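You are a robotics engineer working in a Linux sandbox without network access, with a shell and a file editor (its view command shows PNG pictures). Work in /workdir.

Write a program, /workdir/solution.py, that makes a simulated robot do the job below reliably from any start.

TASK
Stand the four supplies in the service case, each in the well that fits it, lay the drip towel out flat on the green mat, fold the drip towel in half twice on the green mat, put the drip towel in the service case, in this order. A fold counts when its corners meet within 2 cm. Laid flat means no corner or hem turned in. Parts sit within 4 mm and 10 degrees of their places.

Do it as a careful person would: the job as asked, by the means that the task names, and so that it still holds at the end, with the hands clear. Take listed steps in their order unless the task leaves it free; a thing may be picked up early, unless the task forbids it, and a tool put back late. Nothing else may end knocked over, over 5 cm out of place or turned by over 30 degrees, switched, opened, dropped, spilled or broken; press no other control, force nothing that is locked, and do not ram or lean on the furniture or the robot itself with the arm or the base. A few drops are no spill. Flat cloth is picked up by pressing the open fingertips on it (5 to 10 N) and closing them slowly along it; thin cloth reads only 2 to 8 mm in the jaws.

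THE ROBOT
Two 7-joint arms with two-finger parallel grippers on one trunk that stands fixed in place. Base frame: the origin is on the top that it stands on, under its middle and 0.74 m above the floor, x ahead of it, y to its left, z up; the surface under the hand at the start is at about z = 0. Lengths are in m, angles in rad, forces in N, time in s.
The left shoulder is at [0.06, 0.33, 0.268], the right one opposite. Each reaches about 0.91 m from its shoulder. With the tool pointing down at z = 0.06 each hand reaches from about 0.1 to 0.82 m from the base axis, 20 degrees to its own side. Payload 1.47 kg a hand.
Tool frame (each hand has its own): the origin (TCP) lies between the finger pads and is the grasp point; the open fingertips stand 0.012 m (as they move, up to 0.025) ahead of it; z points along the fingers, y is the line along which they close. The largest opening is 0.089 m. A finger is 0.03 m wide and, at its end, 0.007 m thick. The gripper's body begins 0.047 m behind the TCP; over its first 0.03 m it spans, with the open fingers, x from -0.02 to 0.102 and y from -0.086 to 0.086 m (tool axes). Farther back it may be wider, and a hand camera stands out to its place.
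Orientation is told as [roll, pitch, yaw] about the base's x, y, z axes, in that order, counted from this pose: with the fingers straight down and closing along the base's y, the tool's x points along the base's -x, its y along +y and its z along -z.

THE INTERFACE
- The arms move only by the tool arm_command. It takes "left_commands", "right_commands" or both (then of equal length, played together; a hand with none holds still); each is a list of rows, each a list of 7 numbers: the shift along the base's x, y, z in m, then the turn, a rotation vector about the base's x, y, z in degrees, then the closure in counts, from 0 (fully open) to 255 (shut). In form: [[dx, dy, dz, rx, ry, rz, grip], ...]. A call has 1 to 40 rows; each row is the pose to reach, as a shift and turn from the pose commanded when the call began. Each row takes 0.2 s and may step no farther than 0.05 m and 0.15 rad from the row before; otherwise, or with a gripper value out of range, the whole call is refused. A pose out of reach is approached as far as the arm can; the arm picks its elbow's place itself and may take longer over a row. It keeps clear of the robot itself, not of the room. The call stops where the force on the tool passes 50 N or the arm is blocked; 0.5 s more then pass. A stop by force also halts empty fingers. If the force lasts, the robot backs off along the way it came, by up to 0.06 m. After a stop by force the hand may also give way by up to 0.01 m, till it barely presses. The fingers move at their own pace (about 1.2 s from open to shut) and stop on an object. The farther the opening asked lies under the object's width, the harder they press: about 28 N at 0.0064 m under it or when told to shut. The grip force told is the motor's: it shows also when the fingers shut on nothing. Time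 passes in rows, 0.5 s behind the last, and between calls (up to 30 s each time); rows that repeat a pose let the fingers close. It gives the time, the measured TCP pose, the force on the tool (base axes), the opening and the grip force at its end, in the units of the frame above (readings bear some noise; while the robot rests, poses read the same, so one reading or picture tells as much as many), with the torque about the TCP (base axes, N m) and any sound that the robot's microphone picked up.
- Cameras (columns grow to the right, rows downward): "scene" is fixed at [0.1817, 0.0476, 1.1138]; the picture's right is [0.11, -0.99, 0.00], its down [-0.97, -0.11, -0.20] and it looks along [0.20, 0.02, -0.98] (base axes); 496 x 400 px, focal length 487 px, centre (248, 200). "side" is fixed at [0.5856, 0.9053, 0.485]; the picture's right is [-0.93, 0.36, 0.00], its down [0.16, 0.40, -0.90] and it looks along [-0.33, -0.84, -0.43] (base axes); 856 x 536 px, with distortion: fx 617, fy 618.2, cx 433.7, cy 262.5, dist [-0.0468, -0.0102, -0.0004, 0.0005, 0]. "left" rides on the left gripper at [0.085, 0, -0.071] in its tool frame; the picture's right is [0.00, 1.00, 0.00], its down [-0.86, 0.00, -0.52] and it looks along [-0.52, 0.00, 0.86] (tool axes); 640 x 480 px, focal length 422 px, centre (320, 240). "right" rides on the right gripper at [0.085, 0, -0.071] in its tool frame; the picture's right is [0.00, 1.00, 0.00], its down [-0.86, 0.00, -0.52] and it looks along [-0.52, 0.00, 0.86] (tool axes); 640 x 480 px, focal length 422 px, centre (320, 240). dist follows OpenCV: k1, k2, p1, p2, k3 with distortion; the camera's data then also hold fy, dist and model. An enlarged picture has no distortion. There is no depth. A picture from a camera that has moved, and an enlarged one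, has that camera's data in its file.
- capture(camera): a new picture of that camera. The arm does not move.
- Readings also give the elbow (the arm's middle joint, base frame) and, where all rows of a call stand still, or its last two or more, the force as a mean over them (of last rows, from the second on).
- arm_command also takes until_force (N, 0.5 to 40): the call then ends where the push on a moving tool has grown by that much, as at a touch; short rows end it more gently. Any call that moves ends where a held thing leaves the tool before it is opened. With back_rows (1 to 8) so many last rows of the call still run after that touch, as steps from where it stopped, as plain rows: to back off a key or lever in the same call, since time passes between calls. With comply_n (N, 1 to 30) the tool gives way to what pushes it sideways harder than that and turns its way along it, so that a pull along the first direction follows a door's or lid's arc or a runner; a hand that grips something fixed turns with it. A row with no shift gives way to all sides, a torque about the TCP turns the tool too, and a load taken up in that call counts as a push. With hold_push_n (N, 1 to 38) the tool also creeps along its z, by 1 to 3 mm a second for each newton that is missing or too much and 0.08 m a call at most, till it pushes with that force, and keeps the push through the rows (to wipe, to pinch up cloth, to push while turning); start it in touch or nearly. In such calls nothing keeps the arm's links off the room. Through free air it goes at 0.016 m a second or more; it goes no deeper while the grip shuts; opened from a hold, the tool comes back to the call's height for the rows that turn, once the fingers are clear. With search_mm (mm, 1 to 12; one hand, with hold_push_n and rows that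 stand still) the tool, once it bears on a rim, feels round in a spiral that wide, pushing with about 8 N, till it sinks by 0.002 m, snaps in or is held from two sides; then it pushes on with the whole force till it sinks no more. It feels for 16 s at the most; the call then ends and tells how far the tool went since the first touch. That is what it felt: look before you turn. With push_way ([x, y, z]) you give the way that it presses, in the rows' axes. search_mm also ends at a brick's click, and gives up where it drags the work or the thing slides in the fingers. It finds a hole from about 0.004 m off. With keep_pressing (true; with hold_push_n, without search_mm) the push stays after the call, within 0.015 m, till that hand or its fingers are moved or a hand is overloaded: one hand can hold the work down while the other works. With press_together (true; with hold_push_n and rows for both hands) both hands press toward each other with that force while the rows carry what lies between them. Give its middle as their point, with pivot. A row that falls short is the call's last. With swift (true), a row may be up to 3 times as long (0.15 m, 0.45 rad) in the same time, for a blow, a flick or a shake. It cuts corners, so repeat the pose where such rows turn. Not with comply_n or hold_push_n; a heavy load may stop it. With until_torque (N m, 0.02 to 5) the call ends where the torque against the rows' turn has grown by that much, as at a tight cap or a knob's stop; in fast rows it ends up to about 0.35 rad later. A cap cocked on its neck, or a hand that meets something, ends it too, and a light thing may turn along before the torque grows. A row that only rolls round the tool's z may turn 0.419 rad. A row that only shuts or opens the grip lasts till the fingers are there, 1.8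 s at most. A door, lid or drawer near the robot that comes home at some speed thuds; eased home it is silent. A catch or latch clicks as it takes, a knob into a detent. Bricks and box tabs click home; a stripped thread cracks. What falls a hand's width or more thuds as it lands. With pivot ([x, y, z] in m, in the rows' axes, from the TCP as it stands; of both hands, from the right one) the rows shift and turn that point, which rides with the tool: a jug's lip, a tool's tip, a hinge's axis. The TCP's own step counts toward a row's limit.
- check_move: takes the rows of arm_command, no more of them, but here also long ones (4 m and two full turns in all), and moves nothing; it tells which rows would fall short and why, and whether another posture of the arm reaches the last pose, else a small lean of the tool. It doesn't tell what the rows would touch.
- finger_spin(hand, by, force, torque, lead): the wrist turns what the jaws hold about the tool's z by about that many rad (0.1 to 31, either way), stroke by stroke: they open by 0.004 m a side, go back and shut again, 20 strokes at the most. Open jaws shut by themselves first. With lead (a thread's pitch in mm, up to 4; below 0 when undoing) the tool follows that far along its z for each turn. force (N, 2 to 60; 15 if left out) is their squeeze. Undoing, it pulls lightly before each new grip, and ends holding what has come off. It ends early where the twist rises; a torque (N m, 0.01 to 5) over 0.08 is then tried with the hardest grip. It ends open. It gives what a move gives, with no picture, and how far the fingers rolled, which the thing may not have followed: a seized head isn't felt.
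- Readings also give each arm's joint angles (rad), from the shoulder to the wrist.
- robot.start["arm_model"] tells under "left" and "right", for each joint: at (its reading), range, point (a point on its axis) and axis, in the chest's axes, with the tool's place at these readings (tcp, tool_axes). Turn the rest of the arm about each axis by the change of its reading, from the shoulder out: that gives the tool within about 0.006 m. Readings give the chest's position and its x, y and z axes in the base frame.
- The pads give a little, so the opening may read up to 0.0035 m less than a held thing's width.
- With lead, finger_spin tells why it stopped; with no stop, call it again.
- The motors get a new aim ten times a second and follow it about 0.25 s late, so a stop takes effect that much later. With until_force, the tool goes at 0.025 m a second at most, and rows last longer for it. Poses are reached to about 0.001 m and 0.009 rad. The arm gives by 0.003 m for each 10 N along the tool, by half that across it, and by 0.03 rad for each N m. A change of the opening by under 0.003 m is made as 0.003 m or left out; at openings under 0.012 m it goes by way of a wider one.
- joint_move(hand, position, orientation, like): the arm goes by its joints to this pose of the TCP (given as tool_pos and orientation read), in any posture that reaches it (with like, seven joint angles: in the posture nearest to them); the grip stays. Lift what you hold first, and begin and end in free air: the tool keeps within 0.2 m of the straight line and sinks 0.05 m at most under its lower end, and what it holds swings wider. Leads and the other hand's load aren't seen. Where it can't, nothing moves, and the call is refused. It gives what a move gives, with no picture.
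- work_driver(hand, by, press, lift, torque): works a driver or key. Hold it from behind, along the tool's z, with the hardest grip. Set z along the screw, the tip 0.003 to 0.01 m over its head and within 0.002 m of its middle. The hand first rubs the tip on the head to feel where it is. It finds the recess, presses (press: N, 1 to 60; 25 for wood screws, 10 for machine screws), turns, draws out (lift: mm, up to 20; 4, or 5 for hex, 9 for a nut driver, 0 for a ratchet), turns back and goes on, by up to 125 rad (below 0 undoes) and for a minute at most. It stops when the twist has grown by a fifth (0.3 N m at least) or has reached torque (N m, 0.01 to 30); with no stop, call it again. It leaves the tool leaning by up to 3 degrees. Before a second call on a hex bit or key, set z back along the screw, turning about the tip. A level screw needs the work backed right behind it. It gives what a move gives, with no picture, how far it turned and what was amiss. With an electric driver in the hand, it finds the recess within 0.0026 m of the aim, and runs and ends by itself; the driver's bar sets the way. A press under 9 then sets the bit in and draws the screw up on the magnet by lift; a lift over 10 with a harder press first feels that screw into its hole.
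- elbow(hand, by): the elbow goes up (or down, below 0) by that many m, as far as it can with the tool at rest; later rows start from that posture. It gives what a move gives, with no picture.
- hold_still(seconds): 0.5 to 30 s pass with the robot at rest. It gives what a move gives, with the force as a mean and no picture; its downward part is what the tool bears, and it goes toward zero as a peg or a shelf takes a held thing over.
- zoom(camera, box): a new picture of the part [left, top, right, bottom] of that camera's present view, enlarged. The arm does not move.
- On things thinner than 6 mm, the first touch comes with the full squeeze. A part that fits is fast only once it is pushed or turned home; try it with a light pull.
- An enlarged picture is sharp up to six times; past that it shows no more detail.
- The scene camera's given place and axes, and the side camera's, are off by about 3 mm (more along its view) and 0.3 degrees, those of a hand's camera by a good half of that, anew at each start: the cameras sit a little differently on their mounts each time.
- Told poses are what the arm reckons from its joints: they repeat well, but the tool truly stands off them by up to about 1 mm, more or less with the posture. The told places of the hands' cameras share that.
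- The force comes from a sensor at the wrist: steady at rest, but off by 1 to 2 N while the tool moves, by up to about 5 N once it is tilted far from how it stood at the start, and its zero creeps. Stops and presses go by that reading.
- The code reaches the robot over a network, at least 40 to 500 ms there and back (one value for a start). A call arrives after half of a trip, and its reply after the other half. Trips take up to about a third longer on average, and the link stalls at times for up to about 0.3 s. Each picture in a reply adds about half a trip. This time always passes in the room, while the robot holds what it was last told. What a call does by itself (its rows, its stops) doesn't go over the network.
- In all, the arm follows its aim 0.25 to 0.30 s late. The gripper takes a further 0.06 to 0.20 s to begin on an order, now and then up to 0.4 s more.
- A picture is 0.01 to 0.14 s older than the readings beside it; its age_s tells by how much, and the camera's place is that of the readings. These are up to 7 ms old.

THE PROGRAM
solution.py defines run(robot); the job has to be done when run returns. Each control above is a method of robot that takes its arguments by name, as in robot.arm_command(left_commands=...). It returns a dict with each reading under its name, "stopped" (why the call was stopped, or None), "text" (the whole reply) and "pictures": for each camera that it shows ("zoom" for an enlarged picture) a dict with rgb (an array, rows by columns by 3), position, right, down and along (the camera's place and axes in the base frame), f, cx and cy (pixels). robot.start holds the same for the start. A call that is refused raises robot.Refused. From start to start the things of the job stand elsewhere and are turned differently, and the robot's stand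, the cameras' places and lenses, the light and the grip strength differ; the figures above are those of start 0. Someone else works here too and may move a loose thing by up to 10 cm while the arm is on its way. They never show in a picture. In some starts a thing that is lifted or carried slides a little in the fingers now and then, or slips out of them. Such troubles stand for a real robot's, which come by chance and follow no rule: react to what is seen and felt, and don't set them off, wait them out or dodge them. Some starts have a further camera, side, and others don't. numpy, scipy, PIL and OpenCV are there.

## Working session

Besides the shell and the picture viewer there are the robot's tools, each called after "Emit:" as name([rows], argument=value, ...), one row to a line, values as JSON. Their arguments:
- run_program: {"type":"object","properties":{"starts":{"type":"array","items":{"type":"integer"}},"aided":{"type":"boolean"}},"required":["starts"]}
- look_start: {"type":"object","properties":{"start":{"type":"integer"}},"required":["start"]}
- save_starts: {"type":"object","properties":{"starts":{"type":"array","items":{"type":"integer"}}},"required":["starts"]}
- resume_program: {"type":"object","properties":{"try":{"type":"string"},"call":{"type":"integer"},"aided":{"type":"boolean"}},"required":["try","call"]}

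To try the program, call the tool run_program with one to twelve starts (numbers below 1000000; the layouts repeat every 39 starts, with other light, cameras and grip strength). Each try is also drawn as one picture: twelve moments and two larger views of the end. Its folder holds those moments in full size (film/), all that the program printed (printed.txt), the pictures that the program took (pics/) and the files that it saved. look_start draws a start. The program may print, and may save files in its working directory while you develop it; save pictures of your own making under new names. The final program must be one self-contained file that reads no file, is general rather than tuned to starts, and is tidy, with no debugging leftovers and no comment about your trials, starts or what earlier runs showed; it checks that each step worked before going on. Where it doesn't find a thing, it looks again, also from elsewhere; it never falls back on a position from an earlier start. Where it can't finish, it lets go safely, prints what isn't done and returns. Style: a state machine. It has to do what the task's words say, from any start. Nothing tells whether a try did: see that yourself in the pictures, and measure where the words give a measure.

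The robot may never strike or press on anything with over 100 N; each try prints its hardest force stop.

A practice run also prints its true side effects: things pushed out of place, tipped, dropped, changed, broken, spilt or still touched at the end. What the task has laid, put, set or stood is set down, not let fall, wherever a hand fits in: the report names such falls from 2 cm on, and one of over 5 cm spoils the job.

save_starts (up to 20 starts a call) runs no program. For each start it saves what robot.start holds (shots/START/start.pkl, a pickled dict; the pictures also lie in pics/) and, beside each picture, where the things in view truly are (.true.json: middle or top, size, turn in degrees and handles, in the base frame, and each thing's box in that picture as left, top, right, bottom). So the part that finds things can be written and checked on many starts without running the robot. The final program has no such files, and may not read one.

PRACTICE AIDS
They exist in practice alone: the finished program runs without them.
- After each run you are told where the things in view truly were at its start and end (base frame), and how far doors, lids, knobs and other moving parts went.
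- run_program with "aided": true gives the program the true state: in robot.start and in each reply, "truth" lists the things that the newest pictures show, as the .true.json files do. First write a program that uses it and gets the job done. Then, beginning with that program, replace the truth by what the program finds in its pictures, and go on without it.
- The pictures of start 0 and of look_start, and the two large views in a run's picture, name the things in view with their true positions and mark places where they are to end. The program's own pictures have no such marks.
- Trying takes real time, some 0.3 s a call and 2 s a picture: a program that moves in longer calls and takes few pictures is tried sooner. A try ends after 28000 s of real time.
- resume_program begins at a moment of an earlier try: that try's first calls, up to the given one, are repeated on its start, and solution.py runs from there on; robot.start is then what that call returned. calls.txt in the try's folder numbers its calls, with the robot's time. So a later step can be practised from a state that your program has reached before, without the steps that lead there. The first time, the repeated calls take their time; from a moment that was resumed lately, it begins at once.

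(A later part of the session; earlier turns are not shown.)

```bash
cd /workdir; cat src/a_geometry.py src/b_arm.py src/c_body.py
```

```text
"""Stands four supplies in a service case, then spreads, folds and stows a drip towel."""
import collections
import contextlib
import copy
import enum
import itertools
from typing import NamedTuple

import cv2
import numpy as np
from scipy import ndimage
from scipy.interpolate import BPoly
from scipy.optimize import least_squares
from scipy.spatial import ConvexHull
from scipy.spatial.transform import Rotation

HANDS = ("left", "right")
SIDE = {"left": 1.0, "right": -1.0}
OTHER = {"left": "right", "right": "left"}
UP = np.array([0.0, 0.0, 1.0])


class Setback(Exception):
    """A step did not work; the state machine decides how to go on."""


# ---------------------------------------------------------------- geometry

def vec(*values):
    return np.array(values, float)


def at(point, z):
    return vec(point[0], point[1], z)


def norm(v):
    return float(np.linalg.norm(v))


def unit(v):
    return np.asarray(v, float) / max(norm(v), 1e-9)


def heading(v):
    return float(np.arctan2(v[1], v[0]))


def along(angle):
    return vec(np.cos(angle), np.sin(angle))


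def perp(v):
    return vec(-v[1], v[0])


def wrap(angle, period=2 * np.pi):
    return (angle + period / 2) % period - period / 2


def turn(rotvec):
    return Rotation.from_rotvec(rotvec).as_matrix()


def rotvec_between(start, end):
    return Rotation.from_matrix(end @ start.T).as_rotvec()


FINGERS_DOWN = np.diag([-1.0, 1.0, -1.0])


class Pose(NamedTuple):
    p: np.ndarray
    R: np.ndarray

    def shifted(self, shift):
        return Pose(self.p + shift, self.R)

    def raised(self, height):
        return Pose(self.p + height * UP, self.R)

    def at_height(self, z):
        return Pose(at(self.p, z), self.R)

    def spun(self, angle):
        return Pose(self.p, turn(angle * UP) @ self.R)

    def place(self, points):
        return self.p + points @ self.R.T

    def local(self, points):
        return (points - self.p) @ self.R

    def times(self, other):
        return Pose(self.place(other.p), self.R @ other.R)

    def inverse(self):
        return Pose(-self.p @ self.R, self.R.T)

    def toward(self, other, share):
        spin = turn(share * rotvec_between(self.R, other.R))
        return Pose(self.p + share * (other.p - self.p), spin @ self.R)


def upright(point, yaw):
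    return Pose(np.asarray(point, float), turn(yaw * UP))


def tool(point, yaw, lean=(0.0, 0.0)):
    """Fingers down, closing across `yaw`; the wrist leans along `lean` by its length in rad."""
    tilt = turn(vec(-lean[1], lean[0], 0.0))
    return Pose(np.asarray(point, float), tilt @ turn(yaw * UP) @ FINGERS_DOWN)


def subdivide(paths, step, turn_step=0.14):
    """Cuts the hands' waypoint lists, which are equally long, into rows that run together."""
    rows = {hand: [path[0]] for hand, path in paths.items()}
    for i in range(1, len(next(iter(paths.values())))):
        legs = [(path[i - 1], path[i]) for path in paths.values()]
        count = max(max(norm(b.p - a.p) / step, norm(rotvec_between(a.R, b.R)) / turn_step)
                    for a, b in legs)
        count = max(1, int(np.ceil(count)))
        for hand, (a, b) in zip(paths, legs):
            rows[hand] += [a.toward(b, k / count) for k in range(1, count + 1)]
    return rows


# ---------------------------------------------------------------- arm model

# Balls that cover the gripper: x, y, z in the tool frame, and radius.
HAND_BALLS = np.array([
    [0.0, 0.025, -0.005, 0.022], [0.0, -0.025, -0.005, 0.022],
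    [0.0, 0.045, -0.065, 0.032], [0.0, -0.045, -0.065, 0.032],
    [0.0, 0.0, -0.11, 0.05], [0.0, 0.0, -0.17, 0.05], [0.0, 0.0, -0.23, 0.055],
    [0.085, 0.0, -0.078, 0.034], [0.055, 0.0, -0.115, 0.03], [-0.055, 0.0, -0.15, 0.03]])
LINK_RADII = vec(0.085, 0.085, 0.075, 0.07, 0.065, 0.065)
BALL_RADII = np.concatenate([HAND_BALLS[:, 3], LINK_RADII])
ELBOW_BALL = len(HAND_BALLS) + 1
BACK_LIMIT = -0.05                # the elbow stays ahead of this x, clear of the wall
ELBOW_LIMIT = 2.85                # bent farther, the wrist meets the upper arm
CAMERA_POLE = vec(0.03, 0.0)
UNFIT = 1000.0                    # cost of a posture or path that cannot be used


def penalty(margin, wanted):
    """Zero at the wanted margin, one at none, and UNFIT below none."""
    return np.clip(1 - margin / wanted, 0, None) ** 2 + UNFIT * (margin < 0)


def gap_between(balls_a, balls_b):
    """Least distance between two arms' balls, for each leading index."""
    spans = np.linalg.norm(balls_a[..., :, None, :] - balls_b[..., None, :, :], axis=-1)
    return (spans - BALL_RADII[:, None] - BALL_RADII).min(axis=(-1, -2))


class Arm:
    """Kinematics of one arm, worked for many postures at once."""

    def __init__(self, hand, start):
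        model = start["arm_model"][hand]
        origin, axes = np.array(start["chest position"]), np.array(start["chest axes"])
        self.side = SIDE[hand]
        self.zero = np.array(model["at"])
        self.low, self.high = np.array(model["range"]).T
        self.points = origin + np.array(model["point"]) @ axes
        self.axes = np.array([unit(a) for a in np.array(model["axis"]) @ axes])
        self.skews = np.array([np.cross(np.eye(3), a) for a in self.axes])
        self.tcp = origin + np.array(model["tcp"]) @ axes
        self.tool_axes = Rotation.from_matrix((np.array(model["tool_axes"]) @ axes).T).as_matrix()
        self.shoulder = self.points[0]
        self.keep_out = []
        self.random = np.random.default_rng(0)

    def elbow_room(self, point):
        """The lean of the wrist that eases the elbow at a point near the shoulder."""
        offset = point[:2] - self.shoulder[:2]
        return np.clip(2.5 * (0.38 - norm(offset)), 0, 0.45) * unit(offset)

    def forward(self, q):
        """Tool places and axes, joint places and Jacobians of the postures q."""
        R, t = np.tile(np.eye(3), (len(q), 1, 1)), np.zeros((len(q), 3))
        points, axes = [], []
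        for i, K in enumerate(self.skews):
            points.append(R @ self.points[i] + t)
            axes.append(R @ self.axes[i])
            angle = (q[:, i] - self.zero[i])[:, None, None]
            R = R @ (np.eye(3) + np.sin(angle) * K + (1 - np.cos(angle)) * (K @ K))
            t = points[-1] - R @ self.points[i]
        p, points, axes = R @ self.tcp + t, np.stack(points, 1), np.stack(axes, 1)
        jacobian = np.concatenate([np.cross(axes, p[:, None] - points), axes], 2)
        return p, R @ self.tool_axes, points, jacobian.transpose(0, 2, 1)

    def approach(self, q, pose, steps):
        """Moves the postures to the pose with least joint motion, as the controller does."""
        for _ in range(steps):
            p, R, _, J = self.forward(q)
            error = np.concatenate([pose.p - p, np.cross(R, pose.R, axis=-2).sum(-1) / 2], 1)
            JT = J.transpose(0, 2, 1)
            dq = (JT @ np.linalg.solve(J @ JT + 1e-4 * np.eye(6), error[..., None]))[..., 0]
            q = q + dq / np.maximum(1, np.abs(dq).max(1, keepdims=True) / 0.6)
        p, R, _, _ = self.forward(q)
        return q, np.linalg.norm(pose.p - p, axis=1) + 0.1 * np.linalg.norm(pose.R - R, axis=(1, 2))

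    def postures(self, pose, now):
        """Postures that reach the pose, some of them near the present one."""
        near = now + self.random.normal(0, 0.5, (40, 7)) * np.linspace(0, 1, 40)[:, None]
        q, miss = self.approach(np.vstack([near, self.random.uniform(self.low, self.high, (90, 7))]), pose, 25)
        q = self.low + (q - self.low) % (2 * np.pi)
        return q[(miss < 0.002) & (q < self.high).all(1)]

    def balls(self, q):
        p, R, points, _ = self.forward(q)
        shoulder, elbow, wrist = points[:, 0], points[:, 3], points[:, 5]
        links = [(shoulder + elbow) / 2] + [elbow + s * (wrist - elbow) for s in np.linspace(0, 1, 5)]
        hand = p[:, None] + HAND_BALLS[:, :3] @ R.transpose(0, 2, 1)
        return np.concatenate([hand, np.stack(links, 1)], 1)

    def strain(self, q, balls):
        """How near the postures come to joint stops, the room and the robot's own columns."""
        elbow, links = balls[:, ELBOW_BALL], balls[:, ELBOW_BALL:]
        outer = np.r_[:len(HAND_BALLS), -2, -1]
        cost = penalty(np.minimum(q - self.low, self.high - q).min(1) - 0.04, 0.35)
        cost += penalty(ELBOW_LIMIT - q[:, 3], 0.3)
        cost += penalty(balls[..., 0].min(1) - BACK_LIMIT, 0.1)
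        cost += penalty(links[..., 2].min(1) - 0.17, 0.08)
        cost += 0.3 * penalty(self.side * elbow[:, 1] - 0.05, 0.28)
        cost += 0.3 * penalty(elbow[:, 2] - 0.17, 0.3)
        pole = np.linalg.norm(balls[..., :2] - CAMERA_POLE, axis=2) - BALL_RADII
        cost += penalty(pole.min(1) - 0.05, 0.04)
        for foot in (self.shoulder, self.shoulder * vec(1, -1, 1)):
            offset = balls[:, outer] - foot
            offset[..., 2] = np.maximum(offset[..., 2], 0)
            cost += penalty((np.linalg.norm(offset, axis=2) - BALL_RADII[outer]).min(1) - 0.075, 0.06)
        for low, high in self.keep_out:
            outside = np.linalg.norm(balls - balls.clip(low, high), axis=2) - BALL_RADII
            cost += penalty(outside.min(1) + 0.01, 0.05)
        housing = np.linalg.norm(balls - self.shoulder * vec(1, -1, 1.1), axis=2) - BALL_RADII
        return cost + penalty(housing.min(1) - 0.145, 0.04)

    def rehearse(self, q, rows):
        """Cost of running the rows from each posture, and the balls in every row."""
        worst, trail = np.zeros(len(q)), []
        for pose in rows:
            moved, miss = self.approach(q, pose, 3)
            trail.append(self.balls(moved))
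            jerk = penalty(0.7 - np.abs(moved - q).max(1), 0.45)
            worst = np.maximum(worst, self.strain(moved, trail[-1]) + jerk + UNFIT * (miss > 0.003))
            q = moved
        return worst, np.stack(trail, 1)

    def transit(self, starts, ends, other_balls):
        """Cost of going by the joints from each start straight to its end."""
        starts, ends = np.broadcast_arrays(starts, ends)
        shares = np.linspace(0, 1, 13)[:, None, None]
        q = (starts + shares * (ends - starts)).reshape(-1, 7)
        balls = self.balls(q)
        strain = self.strain(q, balls)
        if other_balls is not None:
            strain += penalty(gap_between(balls, other_balls), 0.04)
        strain, balls = strain.reshape(len(shares), -1), balls.reshape(len(shares), len(ends), -1, 3)
        tip = balls[:, :, :2].mean(2)
        stray = np.linalg.norm(tip - (tip[0] + shares * (tip[-1] - tip[0])), axis=2).max(0)
        lowest = (balls[..., 2] - BALL_RADII).min(2)
        floor = np.minimum(np.minimum(lowest[0], lowest[-1]) - 0.01, 0.13)
        sag = np.minimum(tip[0, :, 2], tip[-1, :, 2]) - tip[..., 2].min(0)
        unsafe = (strain[1:-1] >= UNFIT).any(0) | (lowest < floor).any(0) | (stray > 0.18) | (sag > 0.04)
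        return UNFIT * unsafe + 0.2 * strain[1:-1].max(0) + 0.05 * np.abs(ends - starts).sum(1)

    def passage(self, start, end, other_balls):
        """Cost and postures of a safe way between two postures, by a detour if need be."""
        cost = self.transit(start[None], end[None], other_balls)[0]
        if cost < UNFIT:
            return cost, [end]
        stops = start + self.random.uniform(0.2, 0.8, (1500, 1)) * (end - start)
        stops += self.random.normal(0, 1, stops.shape) * np.linspace(0.15, 0.9, len(stops))[:, None]
        balls = self.balls(stops)
        stops = stops[(self.strain(stops, balls) < 1) & (balls[..., 2].min(1) > 0.18)][:120]
        if not len(stops):
            return UNFIT, []
        costs = self.transit(start, stops, other_balls) + self.transit(stops, end, other_balls)
        return costs.min() + 0.5, [stops[np.argmin(costs)], end]


# ---------------------------------------------------------------- moving

FULL_OPENING = 0.0887
SHUT = 255
DETOUR = 1.5                      # cost of a posture that cannot be reached directly
LOST = "left the tool"            # part of the reason given when a held thing gets away
WORK_WIDTH = 0.66                 # the work reaches this far to either side of the mat's middle
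CAMERA_MOUNT = vec(0.085, 0.0, -0.071)
CAMERA_PITCH = 0.544              # a hand camera looks this far off the tool's z


def closure(opening):
    return int(round(np.clip(SHUT * (1 - opening / FULL_OPENING), 0, SHUT)))


def camera_pose(eye, target, top):
    """Tool pose that puts the hand camera at `eye`, aimed at `target`, its top toward `top`."""
    ahead = unit(target - eye)
    right = unit(np.cross(ahead, at(top, 0.0)))
    R = np.column_stack([np.cross(right, ahead), right, ahead]) @ turn(vec(0, CAMERA_PITCH, 0))
    return Pose(eye - R @ CAMERA_MOUNT, R)


class Route(NamedTuple):
    """A rehearsed path of one hand, with the posture to begin it in."""
    cost: float
    path: list
    posture: np.ndarray
    balls: np.ndarray
    choice: int


class Plan(NamedTuple):
    """The hands' paths, and the postures by which each free hand gets to the first waypoint."""
    cost: float
    paths: dict
    entries: list

    def leg(self, first, last, hands=HANDS):
        return {hand: path[first:last] for hand, path in self.paths.items() if hand in hands}


NO_PLAN = Plan(UNFIT, {}, [])


def handiest(options, enough=7.0):
    """Of options that each begin with a plan, the first that is cheap enough, or else the cheapest."""
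    tried = []
    for option in options:
        tried.append(option)
        if option[0].cost < enough:
            break
    return min(tried, key=lambda option: option[0].cost)


class Body:
    """The robot's two arms: plans postures, moves, and checks that it arrived."""

    def __init__(self, robot):
        self.robot = robot
        self.readings = robot.start
        self.arms = {hand: Arm(hand, robot.start) for hand in HANDS}
        self.grips = {hand: closure(self.opening(hand)) for hand in HANDS}
        self.mounts = {hand: np.zeros(6) for hand in HANDS}
        self.obstacles = {}

    def pose(self, hand):
        R = Rotation.from_euler("xyz", self.readings[hand + "_orientation"]).as_matrix()
        return Pose(np.array(self.readings[hand + "_tool_pos"]), R @ FINGERS_DOWN)

    def joints(self, hand):
        return np.array(self.readings[hand + "_joint angles"])

    def opening(self, hand):
        return self.readings[hand + "_width"]

    def force(self, hand):
        return np.array(self.readings[hand + "_wrist_force"])

    def balls(self, hand):
        return self.arms[hand].balls(self.joints(hand)[None])[0]

    def pictures(self, hands):
        """What the hands' cameras show once the arms have come to rest."""
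        self.readings = self.robot.hold_still(seconds=0.5)
        views = [View(self.robot.capture(camera=hand)["pictures"][hand]).remounted(self.mounts[hand]) for hand in hands]
        for hand, view in zip(hands, views):
            view.mask_fingers(self.pose(hand), self.opening(hand))
        return views

    def picture(self, hand):
        return self.pictures([hand])[0]

    def keep_near(self, centre):
        """Keeps the arms out of the room to either side of the work, where other things stand."""
        for arm in self.arms.values():
            ends = sorted(centre[1] + arm.side * vec(WORK_WIDTH, 2.0))
            arm.keep_out = [(vec(-1, ends[0], -1), vec(0.21, ends[1], 0.265)), (vec(-1, ends[0], -1), vec(1, ends[1], 0.09))]

    def crowding(self, balls):
        """Cost of a hand's passing near the known obstacles."""
        if not self.obstacles:
            return 0.0
        things = np.vstack(list(self.obstacles.values()))
        spans = np.linalg.norm(balls[:, :len(HAND_BALLS), None] - things[:, :3], axis=-1)
        return 2 * penalty((spans - HAND_BALLS[:, 3:] - things[:, 3]).min(), 0.025)

    def routes(self, hand, rows, path, choice, stay):
        """The best few ways for one hand to run the rows."""
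        arm, now = self.arms[hand], self.joints(hand)
        q = now[None] if stay else arm.postures(rows[0], now)
        q = q[arm.strain(q, arm.balls(q)) < UNFIT] if len(q) else q
        if not len(q):
            return []
        cost, balls = arm.rehearse(q, rows)
        cost += self.crowding(balls[np.argmin(cost)])
        if not stay:
            direct = arm.transit(now, q, None)
            cost += np.where(direct < UNFIT, direct, DETOUR + 0.15 * np.abs(q - now).sum(1))
        return [Route(cost[i], path, q[i], balls[i], choice) for i in np.argsort(cost)[:6]
                if cost[i] < UNFIT]

    def plan(self, choices, held=(), bias=0.0):
        """Picks one of the paths offered to each hand, each `bias` dearer than the one before."""
        offered = {(hand, i): path for hand in choices for i, path in enumerate(choices[hand])}
        rows = subdivide(offered, 0.06, 0.2)
        found = {hand: [] for hand in choices}
        for (hand, i), path in offered.items():
            found[hand] += self.routes(hand, rows[hand, i], path, i, hand in held)
        teams = []
        for routes in itertools.product(*found.values()):
            other = routes[1].balls if len(routes) == 2 else self.balls(OTHER[next(iter(found))])
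            cost = sum(route.cost + bias * route.choice for route in routes)
            teams.append((cost + 2 * penalty(gap_between(routes[0].balls, other).min(), 0.04), routes))
        tried = []
        for cost, routes in sorted(teams, key=lambda team: team[0]):
            postures = np.concatenate([route.posture for route in routes])
            if cost < UNFIT and len(tried) < 6 and all(np.abs(postures - t).max() > 0.5 for t in tried):
                tried.append(postures)
                entries = self.entries({h: r for h, r in zip(found, routes) if h not in held})
                if entries is not None:
                    return Plan(cost, {h: r.path for h, r in zip(found, routes)}, entries)
        return NO_PLAN

    def entries(self, routes):
        """The best order and postures in which the hands get to their routes; None if there is none."""
        best_cost, best = UNFIT, None
        for order in itertools.permutations(routes):
            places, total, entries = {hand: self.balls(hand) for hand in HANDS}, 0.0, []
            for hand in order:
                cost, stops = self.arms[hand].passage(self.joints(hand), routes[hand].posture, places[OTHER[hand]])
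                places[hand], total = routes[hand].balls[0], total + cost
                entries.append((hand, stops))
            if total < best_cost:
                best_cost, best = total, entries
        return best

    def enter(self, plan):
        """Brings the hands through free air to where their paths begin."""
        if plan is NO_PLAN:
            raise Setback("no posture reaches the place")
        dbg('enter', round(plan.cost, 2), [(h, len(s)) for h, s in plan.entries])
        for hand, stops in plan.entries:
            for stop in stops[:-1]:
                p, R, _, _ = self.arms[hand].forward(stop[None])
                self.swing(hand, Pose(p[0], R[0]), stop)
            self.swing(hand, plan.paths[hand][0], stops[-1])

    def swing(self, hand, pose, posture):
        """Goes by the joints; where the robot finds no way, to a place nearby and straight on from there."""
        away = unit(at(pose.p - self.pose(OTHER[hand]).p, 0))
        for near in (pose, pose.shifted(0.07 * away + 0.05 * UP)):
            orientation = Rotation.from_matrix(near.R @ FINGERS_DOWN).as_euler("xyz")
            try:
                self.readings = self.robot.joint_move(
                    hand=hand, position=near.p.tolist(), orientation=orientation.tolist(), like=posture.tolist())
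            except self.robot.Refused:
                continue
            return self.expect({hand: pose}) if near is pose else self.run({hand: [pose]})
        raise Setback(f"the {hand} arm cannot go there")

    def go_to(self, hand, poses):
        """Goes through free air to the first of the poses that is handy."""
        choices = {hand: [[pose] for pose in poses]}
        try:
            self.enter(self.plan(choices, bias=0.3))
        except Setback:
            self.unfold(hand)
            self.enter(self.plan(choices, bias=0.3))

    def unfold(self, hand):
        """Goes straight up and out to where the arm has room to change its posture."""
        pose, shoulder = self.pose(hand), self.arms[hand].shoulder
        ahead = shoulder[:2] + 0.42 * unit(unit(pose.p[:2] - shoulder[:2]) + vec(1, 0))
        self.move({hand: [pose.at_height(max(pose.p[2], 0.2)), Pose(at(ahead, 0.27), pose.R)]})

    def command(self, rows, closures=None, **options):
        """Sends each hand's poses after the first, with the closures if given; tells why it stopped."""
        commands = {}
        for hand, (origin, *poses) in rows.items():
            grips = closures or [self.grips[hand]] * len(poses)
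            commands[hand + "_commands"] = [
                (pose.p - origin.p).tolist() + np.degrees(rotvec_between(origin.R, pose.R)).tolist() + [grip]
                for pose, grip in zip(poses, grips)]
            self.grips[hand] = grips[-1]
        try:
            self.readings = self.robot.arm_command(**commands, **options)
        except self.robot.Refused as refusal:
            raise Setback(f"the robot refused a move: {refusal}") from refusal
        return self.readings["stopped"]

    def move(self, paths, step=0.045, **options):
        """Runs the hands together through their waypoints; tells why it stopped, if it did."""
        rows = subdivide({hand: [self.pose(hand)] + paths[hand] for hand in paths}, step)
        for first in range(0, len(next(iter(rows.values()))) - 1, 40):
            stopped = self.command({hand: rows[hand][first:first + 41] for hand in rows}, **options)
            if stopped:
                return stopped
        return None

    def haul(self, paths, step=0.045):
        """Like run, but goes on if a hand loses the cloth, so that the other still lays it down."""
        rows = subdivide({hand: [self.pose(hand)] + paths[hand] for hand in paths}, step)
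        for _ in range(3):
            stopped = self.move({hand: rows[hand][1:] for hand in rows}, step + 0.004)
            if LOST not in (stopped or ""):
                break
            done = np.argmin(sum(np.array([norm(row.p - self.pose(hand).p) for row in rows[hand][:-1]])
                                 for hand in rows))
            rows = {hand: rows[hand][done:] for hand in rows}
        self.expect({hand: path[-1] for hand, path in paths.items()})

    def expect(self, poses, tolerance=0.012):
        for hand, pose in poses.items():
            if norm(self.pose(hand).p - pose.p) > tolerance:
                raise Setback(f"the {hand} hand did not arrive")

    def run(self, paths, step=0.045):
        """Like move, but the hands have to arrive."""
        self.move(paths, step)
        self.expect({hand: path[-1] for hand, path in paths.items()})

    def grip(self, hands, *closures, **options):
        """Works the fingers through the closures, a row each, while the hands stand still."""
        return self.command({hand: [self.pose(hand)] * (len(closures) + 1) for hand in hands}, closures, **options)
```

```bash
cd /workdir; cat src/d_vision.py src/e_models.py
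```

```text
# ---------------------------------------------------------------- seeing

MAP_CELL = 0.0015
MAP_CORNER = vec(0.0, -0.8)
MAP_SHAPE = (540, 1000)


class View:
    """One picture with its camera."""

    def __init__(self, picture):
        self.rgb = np.ascontiguousarray(picture["rgb"])
        self.clear = np.ones(self.rgb.shape[:2], np.float32)
        self.eye = np.array(picture["position"], float)
        self.axes = np.array([picture[name] for name in ("right", "down", "along")], float)
        self.focal = float(picture["f"])
        self.centre = vec(picture["cx"], picture["cy"]) - 0.5
        self.edge_maps = {}
        self.hand = None

    def remounted(self, mount):
        """The same picture with the camera shifted and turned in its own axes."""
        view = copy.copy(self)
        view.eye, view.axes = self.eye + mount[:3] @ self.axes, turn(mount[3:]) @ self.axes
        return view

    def project(self, points):
        local = (np.asarray(points) - self.eye) @ self.axes.T
        return self.centre + self.focal * local[..., :2] / np.maximum(local[..., 2:], 1e-3)

    def on_plane(self, pixels, z):
        flat = (np.asarray(pixels, float) - self.centre) / self.focal
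        rays = flat @ self.axes[:2] + self.axes[2]
        return (self.eye + rays * (z - self.eye[2]) / rays[..., 2:])[..., :2]

    def sample(self, image, points):
        pixels = self.project(points).astype(np.float32)
        return cv2.remap(image, pixels[..., 0], pixels[..., 1], cv2.INTER_LINEAR)

    def sees(self, points):
        return self.sample(self.clear, points) > 0.99

    def edge_map(self, sigma):
        """At each pixel the squared slope of the colour, as a vector at twice its angle."""
        if sigma not in self.edge_maps:
            down, right = np.gradient(blur(np.float32(self.rgb), sigma) * sigma ** 0.7, axis=(0, 1))
            self.edge_maps[sigma] = np.dstack([(right ** 2 - down ** 2).mean(2), (2 * right * down).mean(2)])
        return self.edge_maps[sigma]

    def mask_fingers(self, pose, opening):
        self.hand = pose
        for side in (-1, 1):
            block = [(x, side * (opening / 2 + y), z) for x in (-0.02, 0.018)
                     for y, z in ((-0.003, 0.024), (0.012, 0.024), (-0.003, -0.05), (0.04, -0.05))]
            pixels = self.project(pose.place(np.array(block)))
            cv2.fillConvexPoly(self.clear, cv2.convexHull(pixels.astype(np.int32)), 0)


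def blur(image, sigma):
    return cv2.GaussianBlur(image, (0, 0), sigma)


def hue_mask(rgb, hues, saturation, value):
    hsv = cv2.cvtColor(blur(rgb, 0.8), cv2.COLOR_RGB2HSV)
    return cv2.inRange(hsv, (hues[0], saturation, value), (hues[1], 255, 255)).astype(np.float32) / 255


def yellow(rgb):
    return hue_mask(rgb, (17, 36), 95, 50)


def green(rgb):
    return hue_mask(rgb, (50, 100), 45, 35)


def map_points(z):
    i, j = np.indices(MAP_SHAPE)
    return np.dstack([MAP_CORNER[0] + i * MAP_CELL, MAP_CORNER[1] + j * MAP_CELL, np.full(MAP_SHAPE, z)])


def from_map(contour):
    return MAP_CORNER + contour.reshape(-1, 2)[:, ::-1] * MAP_CELL


def disc(radius):
    size = 2 * int(round(radius / MAP_CELL)) + 1
    return cv2.getStructuringElement(cv2.MORPH_ELLIPSE, (size, size))


def largest_blob(mask):
    count, labels, stats, _ = cv2.connectedComponentsWithStats(mask.astype(np.uint8))
    if count < 2:
        return np.zeros(mask.shape, np.uint8)
    return (labels == 1 + np.argmax(stats[1:, cv2.CC_STAT_AREA])).astype(np.uint8)


def colour_map(views, colour, z):
    """Cells that every view which sees them shows in the colour, and the cells seen."""
    points = map_points(z)
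    seen, other = np.zeros(MAP_SHAPE, bool), np.zeros(MAP_SHAPE, bool)
    for view in views:
        visible = view.sees(points)
        seen |= visible
        other |= visible & (view.sample(colour(view.rgb), points) < 0.5)
    return seen & ~other, seen


class Square(NamedTuple):
    """A rectangle on the table: `angle` is that of its first side."""
    centre: np.ndarray
    angle: float
    size: np.ndarray

    @classmethod
    def around(cls, points):
        centre, size, degrees = cv2.minAreaRect(np.float32(points * 1000))
        angle = wrap(np.radians(degrees), np.pi / 2)
        if abs(wrap(angle - np.radians(degrees), np.pi)) > 1:
            size = size[::-1]
        return cls(np.array(centre) / 1000, angle, np.array(size) / 1000)

    def place(self, ahead, left):
        return self.centre + ahead * along(self.angle) + left * perp(along(self.angle))

    def local(self, points):
        return (points - self.centre) @ np.array([along(self.angle), perp(along(self.angle))]).T

    def corners(self):
        a, b = self.size / 2
        return np.array([self.place(*c) for c in ((a, b), (-a, b), (-a, -b), (a, -b))])

    def beyond(self, points):
        """How far the points lie outside; below zero inside."""
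        return (np.abs(self.local(points)) - self.size / 2).max(-1)

    def wall_balls(self, height):
        """Balls that stand for walls of this height round the rectangle."""
        inner = Square(self.centre, self.angle, self.size - 0.02).corners()
        spots = [a + s * (b - a) for a, b in zip(inner, np.roll(inner, 1, 0))
                 for s in np.linspace(0, 1, int(norm(b - a) / 0.02), endpoint=False)]
        return np.array([[*spot, height - 0.015, 0.015] for spot in spots])


def find_box(patch, size):
    """The rectangle of this size that the patch fills best and overflows least, with its score."""
    shrink, best = 2, (-1.0, None)
    small = cv2.resize(patch.astype(np.float32), None, fx=1 / shrink, fy=1 / shrink,
                       interpolation=cv2.INTER_AREA)
    offsets = np.moveaxis(np.mgrid[-36:37, -36:37], 0, -1) * shrink * MAP_CELL
    for angle in np.radians(np.arange(-90, 90, 10)):
        beyond = (np.abs(Square(vec(0, 0), angle, size).local(offsets)) - size / 2).max(-1)
        inside, ring = beyond < -0.002, (beyond > 0.005) & (beyond < 0.02)
        scores = cv2.filter2D(small, -1, np.float32(inside / inside.sum() - ring / ring.sum()),
                              borderType=cv2.BORDER_CONSTANT)
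        cell = np.unravel_index(np.argmax(scores), scores.shape)
        if scores[cell] > best[0]:
            best = scores[cell], Square(MAP_CORNER + (shrink * np.array(cell) + 0.5) * MAP_CELL, angle, size)
    return best


def find_mat(views):
    patch = cv2.morphologyEx(np.uint8(colour_map(views, green, 0.0)[0]), cv2.MORPH_CLOSE, disc(0.004))
    patch = largest_blob(cv2.morphologyEx(patch, cv2.MORPH_OPEN, disc(0.006)))
    if patch.sum() * MAP_CELL ** 2 < 0.03:
        raise Setback("the mat is not in view")
    return Square.around(from_map(cv2.findNonZero(patch)))


class Relief:
    """Heights of the towel, from matching the grain of its weave in two views."""
    CELL = 0.001
    LEVELS = np.r_[-0.002:0.016:0.001, 0.016:0.06:0.0015]
    UNKNOWN = 0.02

    def __init__(self, views, mat, rim):
        both = np.vstack([mat.corners(), rim])
        self.origin = both.min(0) - 0.03
        x, y = np.float32(np.mgrid[[slice(a, b, self.CELL) for a, b in zip(self.origin, both.max(0) + 0.03)]])
        ground = np.dstack([x, y, 0 * x])
        grains = [self.grain(view, ground, yellow) for view in views]
        shift = self.register(*(blur(self.grain(view, ground, green), 1) for view in views))
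        grains[1] = cv2.warpAffine(grains[1], shift, x.shape[::-1], flags=cv2.INTER_LINEAR | cv2.WARP_INVERSE_MAP)
        (top, left), (bottom, right) = np.int32((np.array([rim.min(0) - 0.02, rim.max(0) + 0.02]) - self.origin) / self.CELL)
        x, y = x[top:bottom, left:right], y[top:bottom, left:right]
        scores = np.array([self.match(*(self.lifted(view, grain, x, y, z) for view, grain in zip(views, grains)))
                           for z in self.LEVELS])
        levels = self.LEVELS[:, None, None]
        weights = np.exp(25 * (scores - scores.max(0))) * (np.abs(levels - self.LEVELS[scores.argmax(0)]) < 0.0031)
        self.heights = np.where(scores.max(0) > 0.27, (weights * levels).sum(0) / weights.sum(0), self.UNKNOWN)
        self.corner = vec(x[1, 1], y[1, 1])

    @staticmethod
    def grain(view, ground, colour):
        """The fine pattern of what has this colour, as if it lay on the table."""
        mask = cv2.erode(np.float32((view.sample(colour(view.rgb), ground) > 0.5) & view.sees(ground)), np.ones((5, 5)))
        light = np.log(view.sample(np.float32(view.rgb), ground)[..., :2].sum(2) + 10) * mask
        fine, coarse = (blur(light, sigma) / (blur(mask, sigma) + 1e-4) for sigma in (0.9, 3.5))
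        detail = (fine - coarse) * mask
        return np.tanh(detail / (2.25 * np.median(np.abs(detail[mask > 0])) + 1e-6)) if mask.any() else detail

    @staticmethod
    def register(first, second):
        """The small affine shift that lays two pictures of the mat's grid on each other."""
        scores = cv2.matchTemplate(second, first[8:-8, 8:-8], cv2.TM_CCORR)
        row, column = np.array(np.unravel_index(scores.argmax(), scores.shape)) - 8
        shift = np.float32([[1, 0, column], [0, 1, row]])
        try:
            return cv2.findTransformECC(first, second, shift.copy(), cv2.MOTION_AFFINE, (3, 20, 1e-3), None, 3)[1]
        except cv2.error:
            return shift

    def lifted(self, view, grain, x, y, z):
        spread = z / (view.eye[2] - z)
        rows, columns = ((c + (c - eye) * spread - origin) / self.CELL for c, eye, origin in zip((x, y), view.eye, self.origin))
        return cv2.remap(grain, np.float32(columns), np.float32(rows), cv2.INTER_LINEAR)

    @staticmethod
    def match(a, b):
        ab, aa, bb = (blur(cv2.resize(product, None, fx=1 / 3, fy=1 / 3, interpolation=cv2.INTER_AREA), 2)
                      for product in (a * b, a * a, b * b))
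        return ab / (np.sqrt(aa * bb) + 0.03)

    def __call__(self, points):
        cells = np.moveaxis((points - self.corner) / (3 * self.CELL), -1, 0)
        return ndimage.map_coordinates(self.heights, cells, order=1, cval=self.UNKNOWN)


class Corner(NamedTuple):
    """A point of an outline, with the straight hems that leave it forward and backward."""
    index: int
    point: np.ndarray
    angle: float
    ways: tuple
    lengths: tuple

    def inward(self):
        return unit(self.ways[0] + self.ways[1])

    def skew(self):
        return abs(self.angle - np.pi / 2)


class Outline:
    """The towel's rim seen from above, anticlockwise, with a point every SPACING."""
    SPACING = 0.002

    def __init__(self, blob):
        contours = cv2.findContours(blob, cv2.RETR_EXTERNAL, cv2.CHAIN_APPROX_NONE)[0]
        rim = ndimage.gaussian_filter1d(from_map(max(contours, key=len)), 1.2, axis=0, mode="wrap")
        if cv2.contourArea(np.float32(rim), oriented=True) < 0:
            rim = rim[::-1]
        rim = np.vstack([rim, rim[:1]])
        run = np.r_[0, np.cumsum(np.linalg.norm(np.diff(rim, axis=0), axis=1))]
        steps = np.arange(0, run[-1], self.SPACING)
        self.points = np.column_stack([np.interp(steps, run, rim[:, k]) for k in (0, 1)])
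        self.area = float(cv2.contourArea(np.float32(self.points)))
        self.centre = MAP_CORNER + np.array(ndimage.center_of_mass(blob)) * MAP_CELL
        self.box = Square.around(self.points)
        self.corners = self.find_corners()

    def stretch(self, index, sense, start, end):
        """The points from `start` to `end` along the rim from a point, forward or backward."""
        steps = np.arange(round(start / self.SPACING), round(end / self.SPACING) + 1)
        return self.points[(index + sense * steps) % len(self.points)]

    def hem(self, index, sense, bends):
        """Direction of the rim as it leaves a point, and how far it runs on without a bend."""
        near = self.stretch(index, sense, 0.008, 0.04)
        way = np.linalg.svd(near - near.mean(0))[2][0]
        ahead = bends[(index + sense * np.arange(12, 170)) % len(bends)]
        sharp = np.flatnonzero(np.abs(ahead) > np.radians(28))
        length = self.SPACING * (12 + (sharp[0] if len(sharp) else len(ahead))) + 0.008
        return way * np.sign(way @ (near[-1] - near[0])), length

    def bends(self, span):
        steps = round(span / self.SPACING)
        before = self.points - np.roll(self.points, steps, 0)
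        after = np.roll(self.points, -steps, 0) - self.points
        return wrap(np.arctan2(after[:, 1], after[:, 0]) - np.arctan2(before[:, 1], before[:, 0]))

    def find_corners(self):
        wide, tight = self.bends(0.026), self.bends(0.016)
        peaks = (wide == ndimage.maximum_filter1d(wide, 19, mode="wrap")) & (wide > np.radians(45))
        corners = []
        for index in np.flatnonzero(peaks):
            ways, lengths = zip(*(self.hem(index, sense, tight) for sense in (1, -1)))
            angle = np.arccos(np.clip(ways[0] @ ways[1], -1, 1))
            corners.append(Corner(index, self.points[index], angle, ways, lengths))
        return corners

    def fills(self, size, short, over, notch):
        """Tells if this is a rectangle of about this size, with no deeper notch at a corner or in a side."""
        excess = self.box.size - size
        gaps = np.linalg.norm(self.points[:, None] - self.box.corners(), axis=2).min(0)
        dbg('fills', excess, gaps, -self.box.beyond(self.points).min())
        return -short < excess.min() and excess.max() < over and max(*gaps, -self.box.beyond(self.points).min()) < notch



# ---------------------------------------------------------------- fitting rigid things to pictures

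def ring(size, z, centre=(0.0, 0.0)):
    """Corner points of a level circle of one size, or a level rectangle of two."""
    if np.isscalar(size):
        flat = size / 2 * np.array([along(angle) for angle in np.arange(32) * np.pi / 16])
    else:
        flat = Square(vec(0, 0), 0.0, np.array(size)).corners()
    return np.column_stack([flat + centre, np.full(len(flat), z)])


def dots(starts, ends):
    """Points about 2 mm apart on the segments, with their directions and their segments' numbers."""
    counts = np.ceil(np.linalg.norm(ends - starts, axis=1) / 0.0028).astype(int)
    owners = np.repeat(np.arange(len(starts)), counts)
    shares = np.concatenate([(np.arange(count) + 0.5) / count for count in counts])
    return starts[owners] + shares[:, None] * (ends - starts)[owners], (ends - starts)[owners], owners


class Solid:
    """The convex body that some rings of points span."""

    def __init__(self, *rings):
        hull = ConvexHull(np.vstack(rings))
        self.normals, self.offsets = hull.equations[:, :3], hull.equations[:, 3]
        edges = np.array([(face, other, *np.delete(hull.simplices[face], k))
                          for face, others in enumerate(hull.neighbors) for k, other in enumerate(others)
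                          if face < other and self.normals[face] @ self.normals[other] < 0.9999])
        self.spots, self.ways, owners = dots(hull.points[edges[:, 2]], hull.points[edges[:, 3]])
        self.faces = edges[owners, :2]
        self.sharp = self.normals[self.faces].prod(1).sum(1) < 0.9

    def heights(self, points):
        return points @ self.normals.T + self.offsets

    def edges(self, eye):
        first, second = (self.heights(eye) > 0)[self.faces].T
        shown = (first != second) | (first & second & self.sharp)
        return self.spots[shown], self.ways[shown]

    def hides(self, eye, points, margin):
        start, end = self.heights(points) - margin, self.heights(eye) - margin
        crossing = start / (start - end + 1e-12)
        return np.where(end < start, crossing, 0).max(1).clip(0) < np.where(end > start, crossing, 1).min(1)


class Model:
    """A rigid thing in its own axes: its solids, and closed lines that show on it."""

    def __init__(self, solids, lines=()):
        self.solids = solids
        self.marks = [dots(line, np.roll(line, 1, 0))[:2] for line in lines]

    def edges(self, eye):
        spots, ways = map(np.vstack, zip(*[solid.edges(eye) for solid in self.solids], *self.marks))
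        shown = ~self.hides(eye, spots, -0.0002)
        return spots[shown], ways[shown]

    def hides(self, eye, points, margin):
        return np.any([np.zeros(len(points))] + [solid.hides(eye, points, margin) for solid in self.solids], 0)

    def distance(self, points):
        return min(solid.heights(points).max(1).min() for solid in self.solids)


class Thing(NamedTuple):
    """A model in its place, and how well the pictures bear that out."""
    model: Model
    pose: Pose
    score: float = 0.0

    def distance(self, points):
        return self.model.distance(self.pose.local(points))

    def balls(self, radius):
        spots = np.vstack([solid.spots[::12] for solid in self.model.solids])
        return np.column_stack([self.pose.place(spots), np.full(len(spots), radius)])

    def hides(self, eye, points, margin):
        return self.model.hides(self.pose.local(eye), self.pose.local(points), margin)

    def sight(self, view, others):
        """The points of its edges that the view should show, and twice the angle of the slope there."""
        spots, ways = self.model.edges(self.pose.local(view.eye))
        spots, ways = self.pose.place(spots), ways @ self.pose.R.T
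        shown = view.sees(spots[None])[0]
        for other in others:
            shown &= ~other.hides(view.eye, spots, 0.001)
        run = view.project(spots + 0.01 * ways) - view.project(spots)
        return spots[shown], 2 * np.arctan2(run[shown, 0], -run[shown, 1])

    def match(self, sights, trials, sigma):
        """For each trial shift and turn, the mean strength of the pictures' edges under its own."""
        total, count, turns = 0.0, 8, turn(trials[:, 3:]).transpose(0, 2, 1)
        for view, spots, angles in sights:
            slopes = view.sample(view.edge_map(sigma), self.pose.p + trials[:, None, :3] + (spots - self.pose.p) @ turns)
            strength = np.sqrt(np.clip(slopes[..., 0] * np.cos(angles) + slopes[..., 1] * np.sin(angles), 0, None))
            total, count = total + (strength / (strength + 7)).sum(1), count + len(spots)
        return total / count + np.zeros(len(trials))

    def fitted(self, views, moves, others=()):
        """The thing where it matches the pictures best; each move is a shift and turn that it may take either way."""
        sights = [(view, *self.sight(view, others)) for view in views]
        sights = [sight for sight in sights if len(sight[1])]
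        random, moves = np.random.default_rng(0), np.array(moves)
        trials = np.vstack([np.zeros(len(moves)), random.uniform(-1, 1, (300 * len(moves), len(moves)))])
        for step in range(14):
            scores = self.match(sights, trials @ moves, 1.8 if step < 3 else 0.9) - 0.01 * (trials ** 2).sum(1)
            best = trials[np.argsort(-scores)[:12]]
            a, b, c = best[random.integers(12, size=(3, 70))]
            trials = np.vstack([best, a + 0.7 * (b - c) + random.normal(0, 0.15 * 0.75 ** step, a.shape)])
        move = best[0] @ moves
        return Thing(self.model, Pose(self.pose.p + move[:3], turn(move[3:]) @ self.pose.R), scores.max())


def slides(shift, spin=0.0):
    """The moves of a thing that stays on its floor."""
    return [move for move in np.diag([shift, shift, 0, 0, 0, spin]) if move.any()]


def best_of(things):
    return max(things, key=lambda thing: thing.score, default=Thing(None, None))


# ---------------------------------------------------------------- calibrating the hand cameras

FINGER_OUTLINE = np.array([(14.8, 51.7, -1), (14.8, 51.7, 11), (14.8, 44.3, 11), (-14.8, 44.3, 11), (-14.8, 44.3, -20)])
OPEN_FINGERS = Model([], [np.vstack([FINGER_OUTLINE, FINGER_OUTLINE[-2:0:-1]]) * (1, side, 1) / 1000 for side in (1, -1)])
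FINGER_MARKS = np.array([(0, 0.046, 0.005), (0, -0.046, 0.005)])


def finger_pixels(view):
    """Where the picture of a hand camera shows the marks on the open fingers."""
    bare, axes = copy.copy(view), view.hand.R.T
    bare.clear = np.ones_like(view.clear)
    moves = [np.r_[0.007 * axis, 0, 0, 0] for axis in axes] + [np.r_[0, 0, 0, 0.012 * axes[2]]]
    return view.project(Thing(OPEN_FINGERS, view.hand).fitted([bare], moves).pose.place(FINGER_MARKS))


def mat_edge_pixels(view, mat):
    """Pixels at which the green of the mat gives way to the bare table."""
    corners, steps, pixels = mat.corners(), np.linspace(-0.012, 0.012, 49), []
    for a, b in zip(corners, np.roll(corners, 1, 0)):
        stations = a + np.linspace(0.05, 0.95, 40)[:, None] * (b - a)
        outward = unit((a + b) / 2 - mat.centre)
        points = np.dstack([stations[:, None] + steps[:, None] * outward, np.zeros((40, 49))])
        red = view.sample(np.float32(view.rgb[..., 0]), points)
        inside, outside = np.median(red[:, :10], axis=1), np.median(red[:, -10:], axis=1)
        good = view.sees(points).all(1) & (outside > inside + 25)
        good &= view.sample(green(view.rgb), points[:, :10]).mean(1) > 0.7
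        good &= view.sample(1 - hue_mask(view.rgb, (0, 180), 70, 0), points[:, -10:]).min(1) > 0.9
        for line, profile, low, high in zip(points[good], red[good], inside[good], outside[good]):
            k = np.argmax(profile > (low + high) / 2)
            share = ((low + high) / 2 - profile[k - 1]) / (profile[k] - profile[k - 1] + 1e-6)
            pixels.append(view.project(line[k - 1] + share * (line[k] - line[k - 1])))
    return np.reshape(pixels, (-1, 2))


def calibrate(looks, mat):
    """The hand cameras' mounting errors and the mat, from each hand's looks at its edges and at the fingers."""
    edges = [(k, view, mat_edge_pixels(view, mat)) for k, hand in enumerate(HANDS) for view in looks[hand]]
    fingers = [(k, view, finger_pixels(view)) for k, hand in enumerate(HANDS) for view in looks[hand]]

    def misfit(x):
        square, mounts = Square(x[:2], x[2], x[3:5]), x[5:].reshape(2, 6)
        gaps = [square.beyond(view.remounted(mounts[k]).on_plane(pixels, 0.0)) / 0.003 for k, view, pixels in edges]
        gaps += [(view.remounted(mounts[k]).project(view.hand.place(FINGER_MARKS)) - pixels).ravel() / 0.5
                 for k, view, pixels in fingers]
        return np.concatenate(gaps + [x[5:] / 0.003])

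    x = least_squares(misfit, np.r_[mat.centre, mat.angle, mat.size, np.zeros(12)], loss="soft_l1", x_scale=0.001).x
    dbg('calib', x, [len(e[2]) for e in edges], np.round(misfit(x)[-36:-12], 1))
    return dict(zip(HANDS, x[5:].reshape(2, 6))), Square(x[:2], x[2], x[3:5])
```

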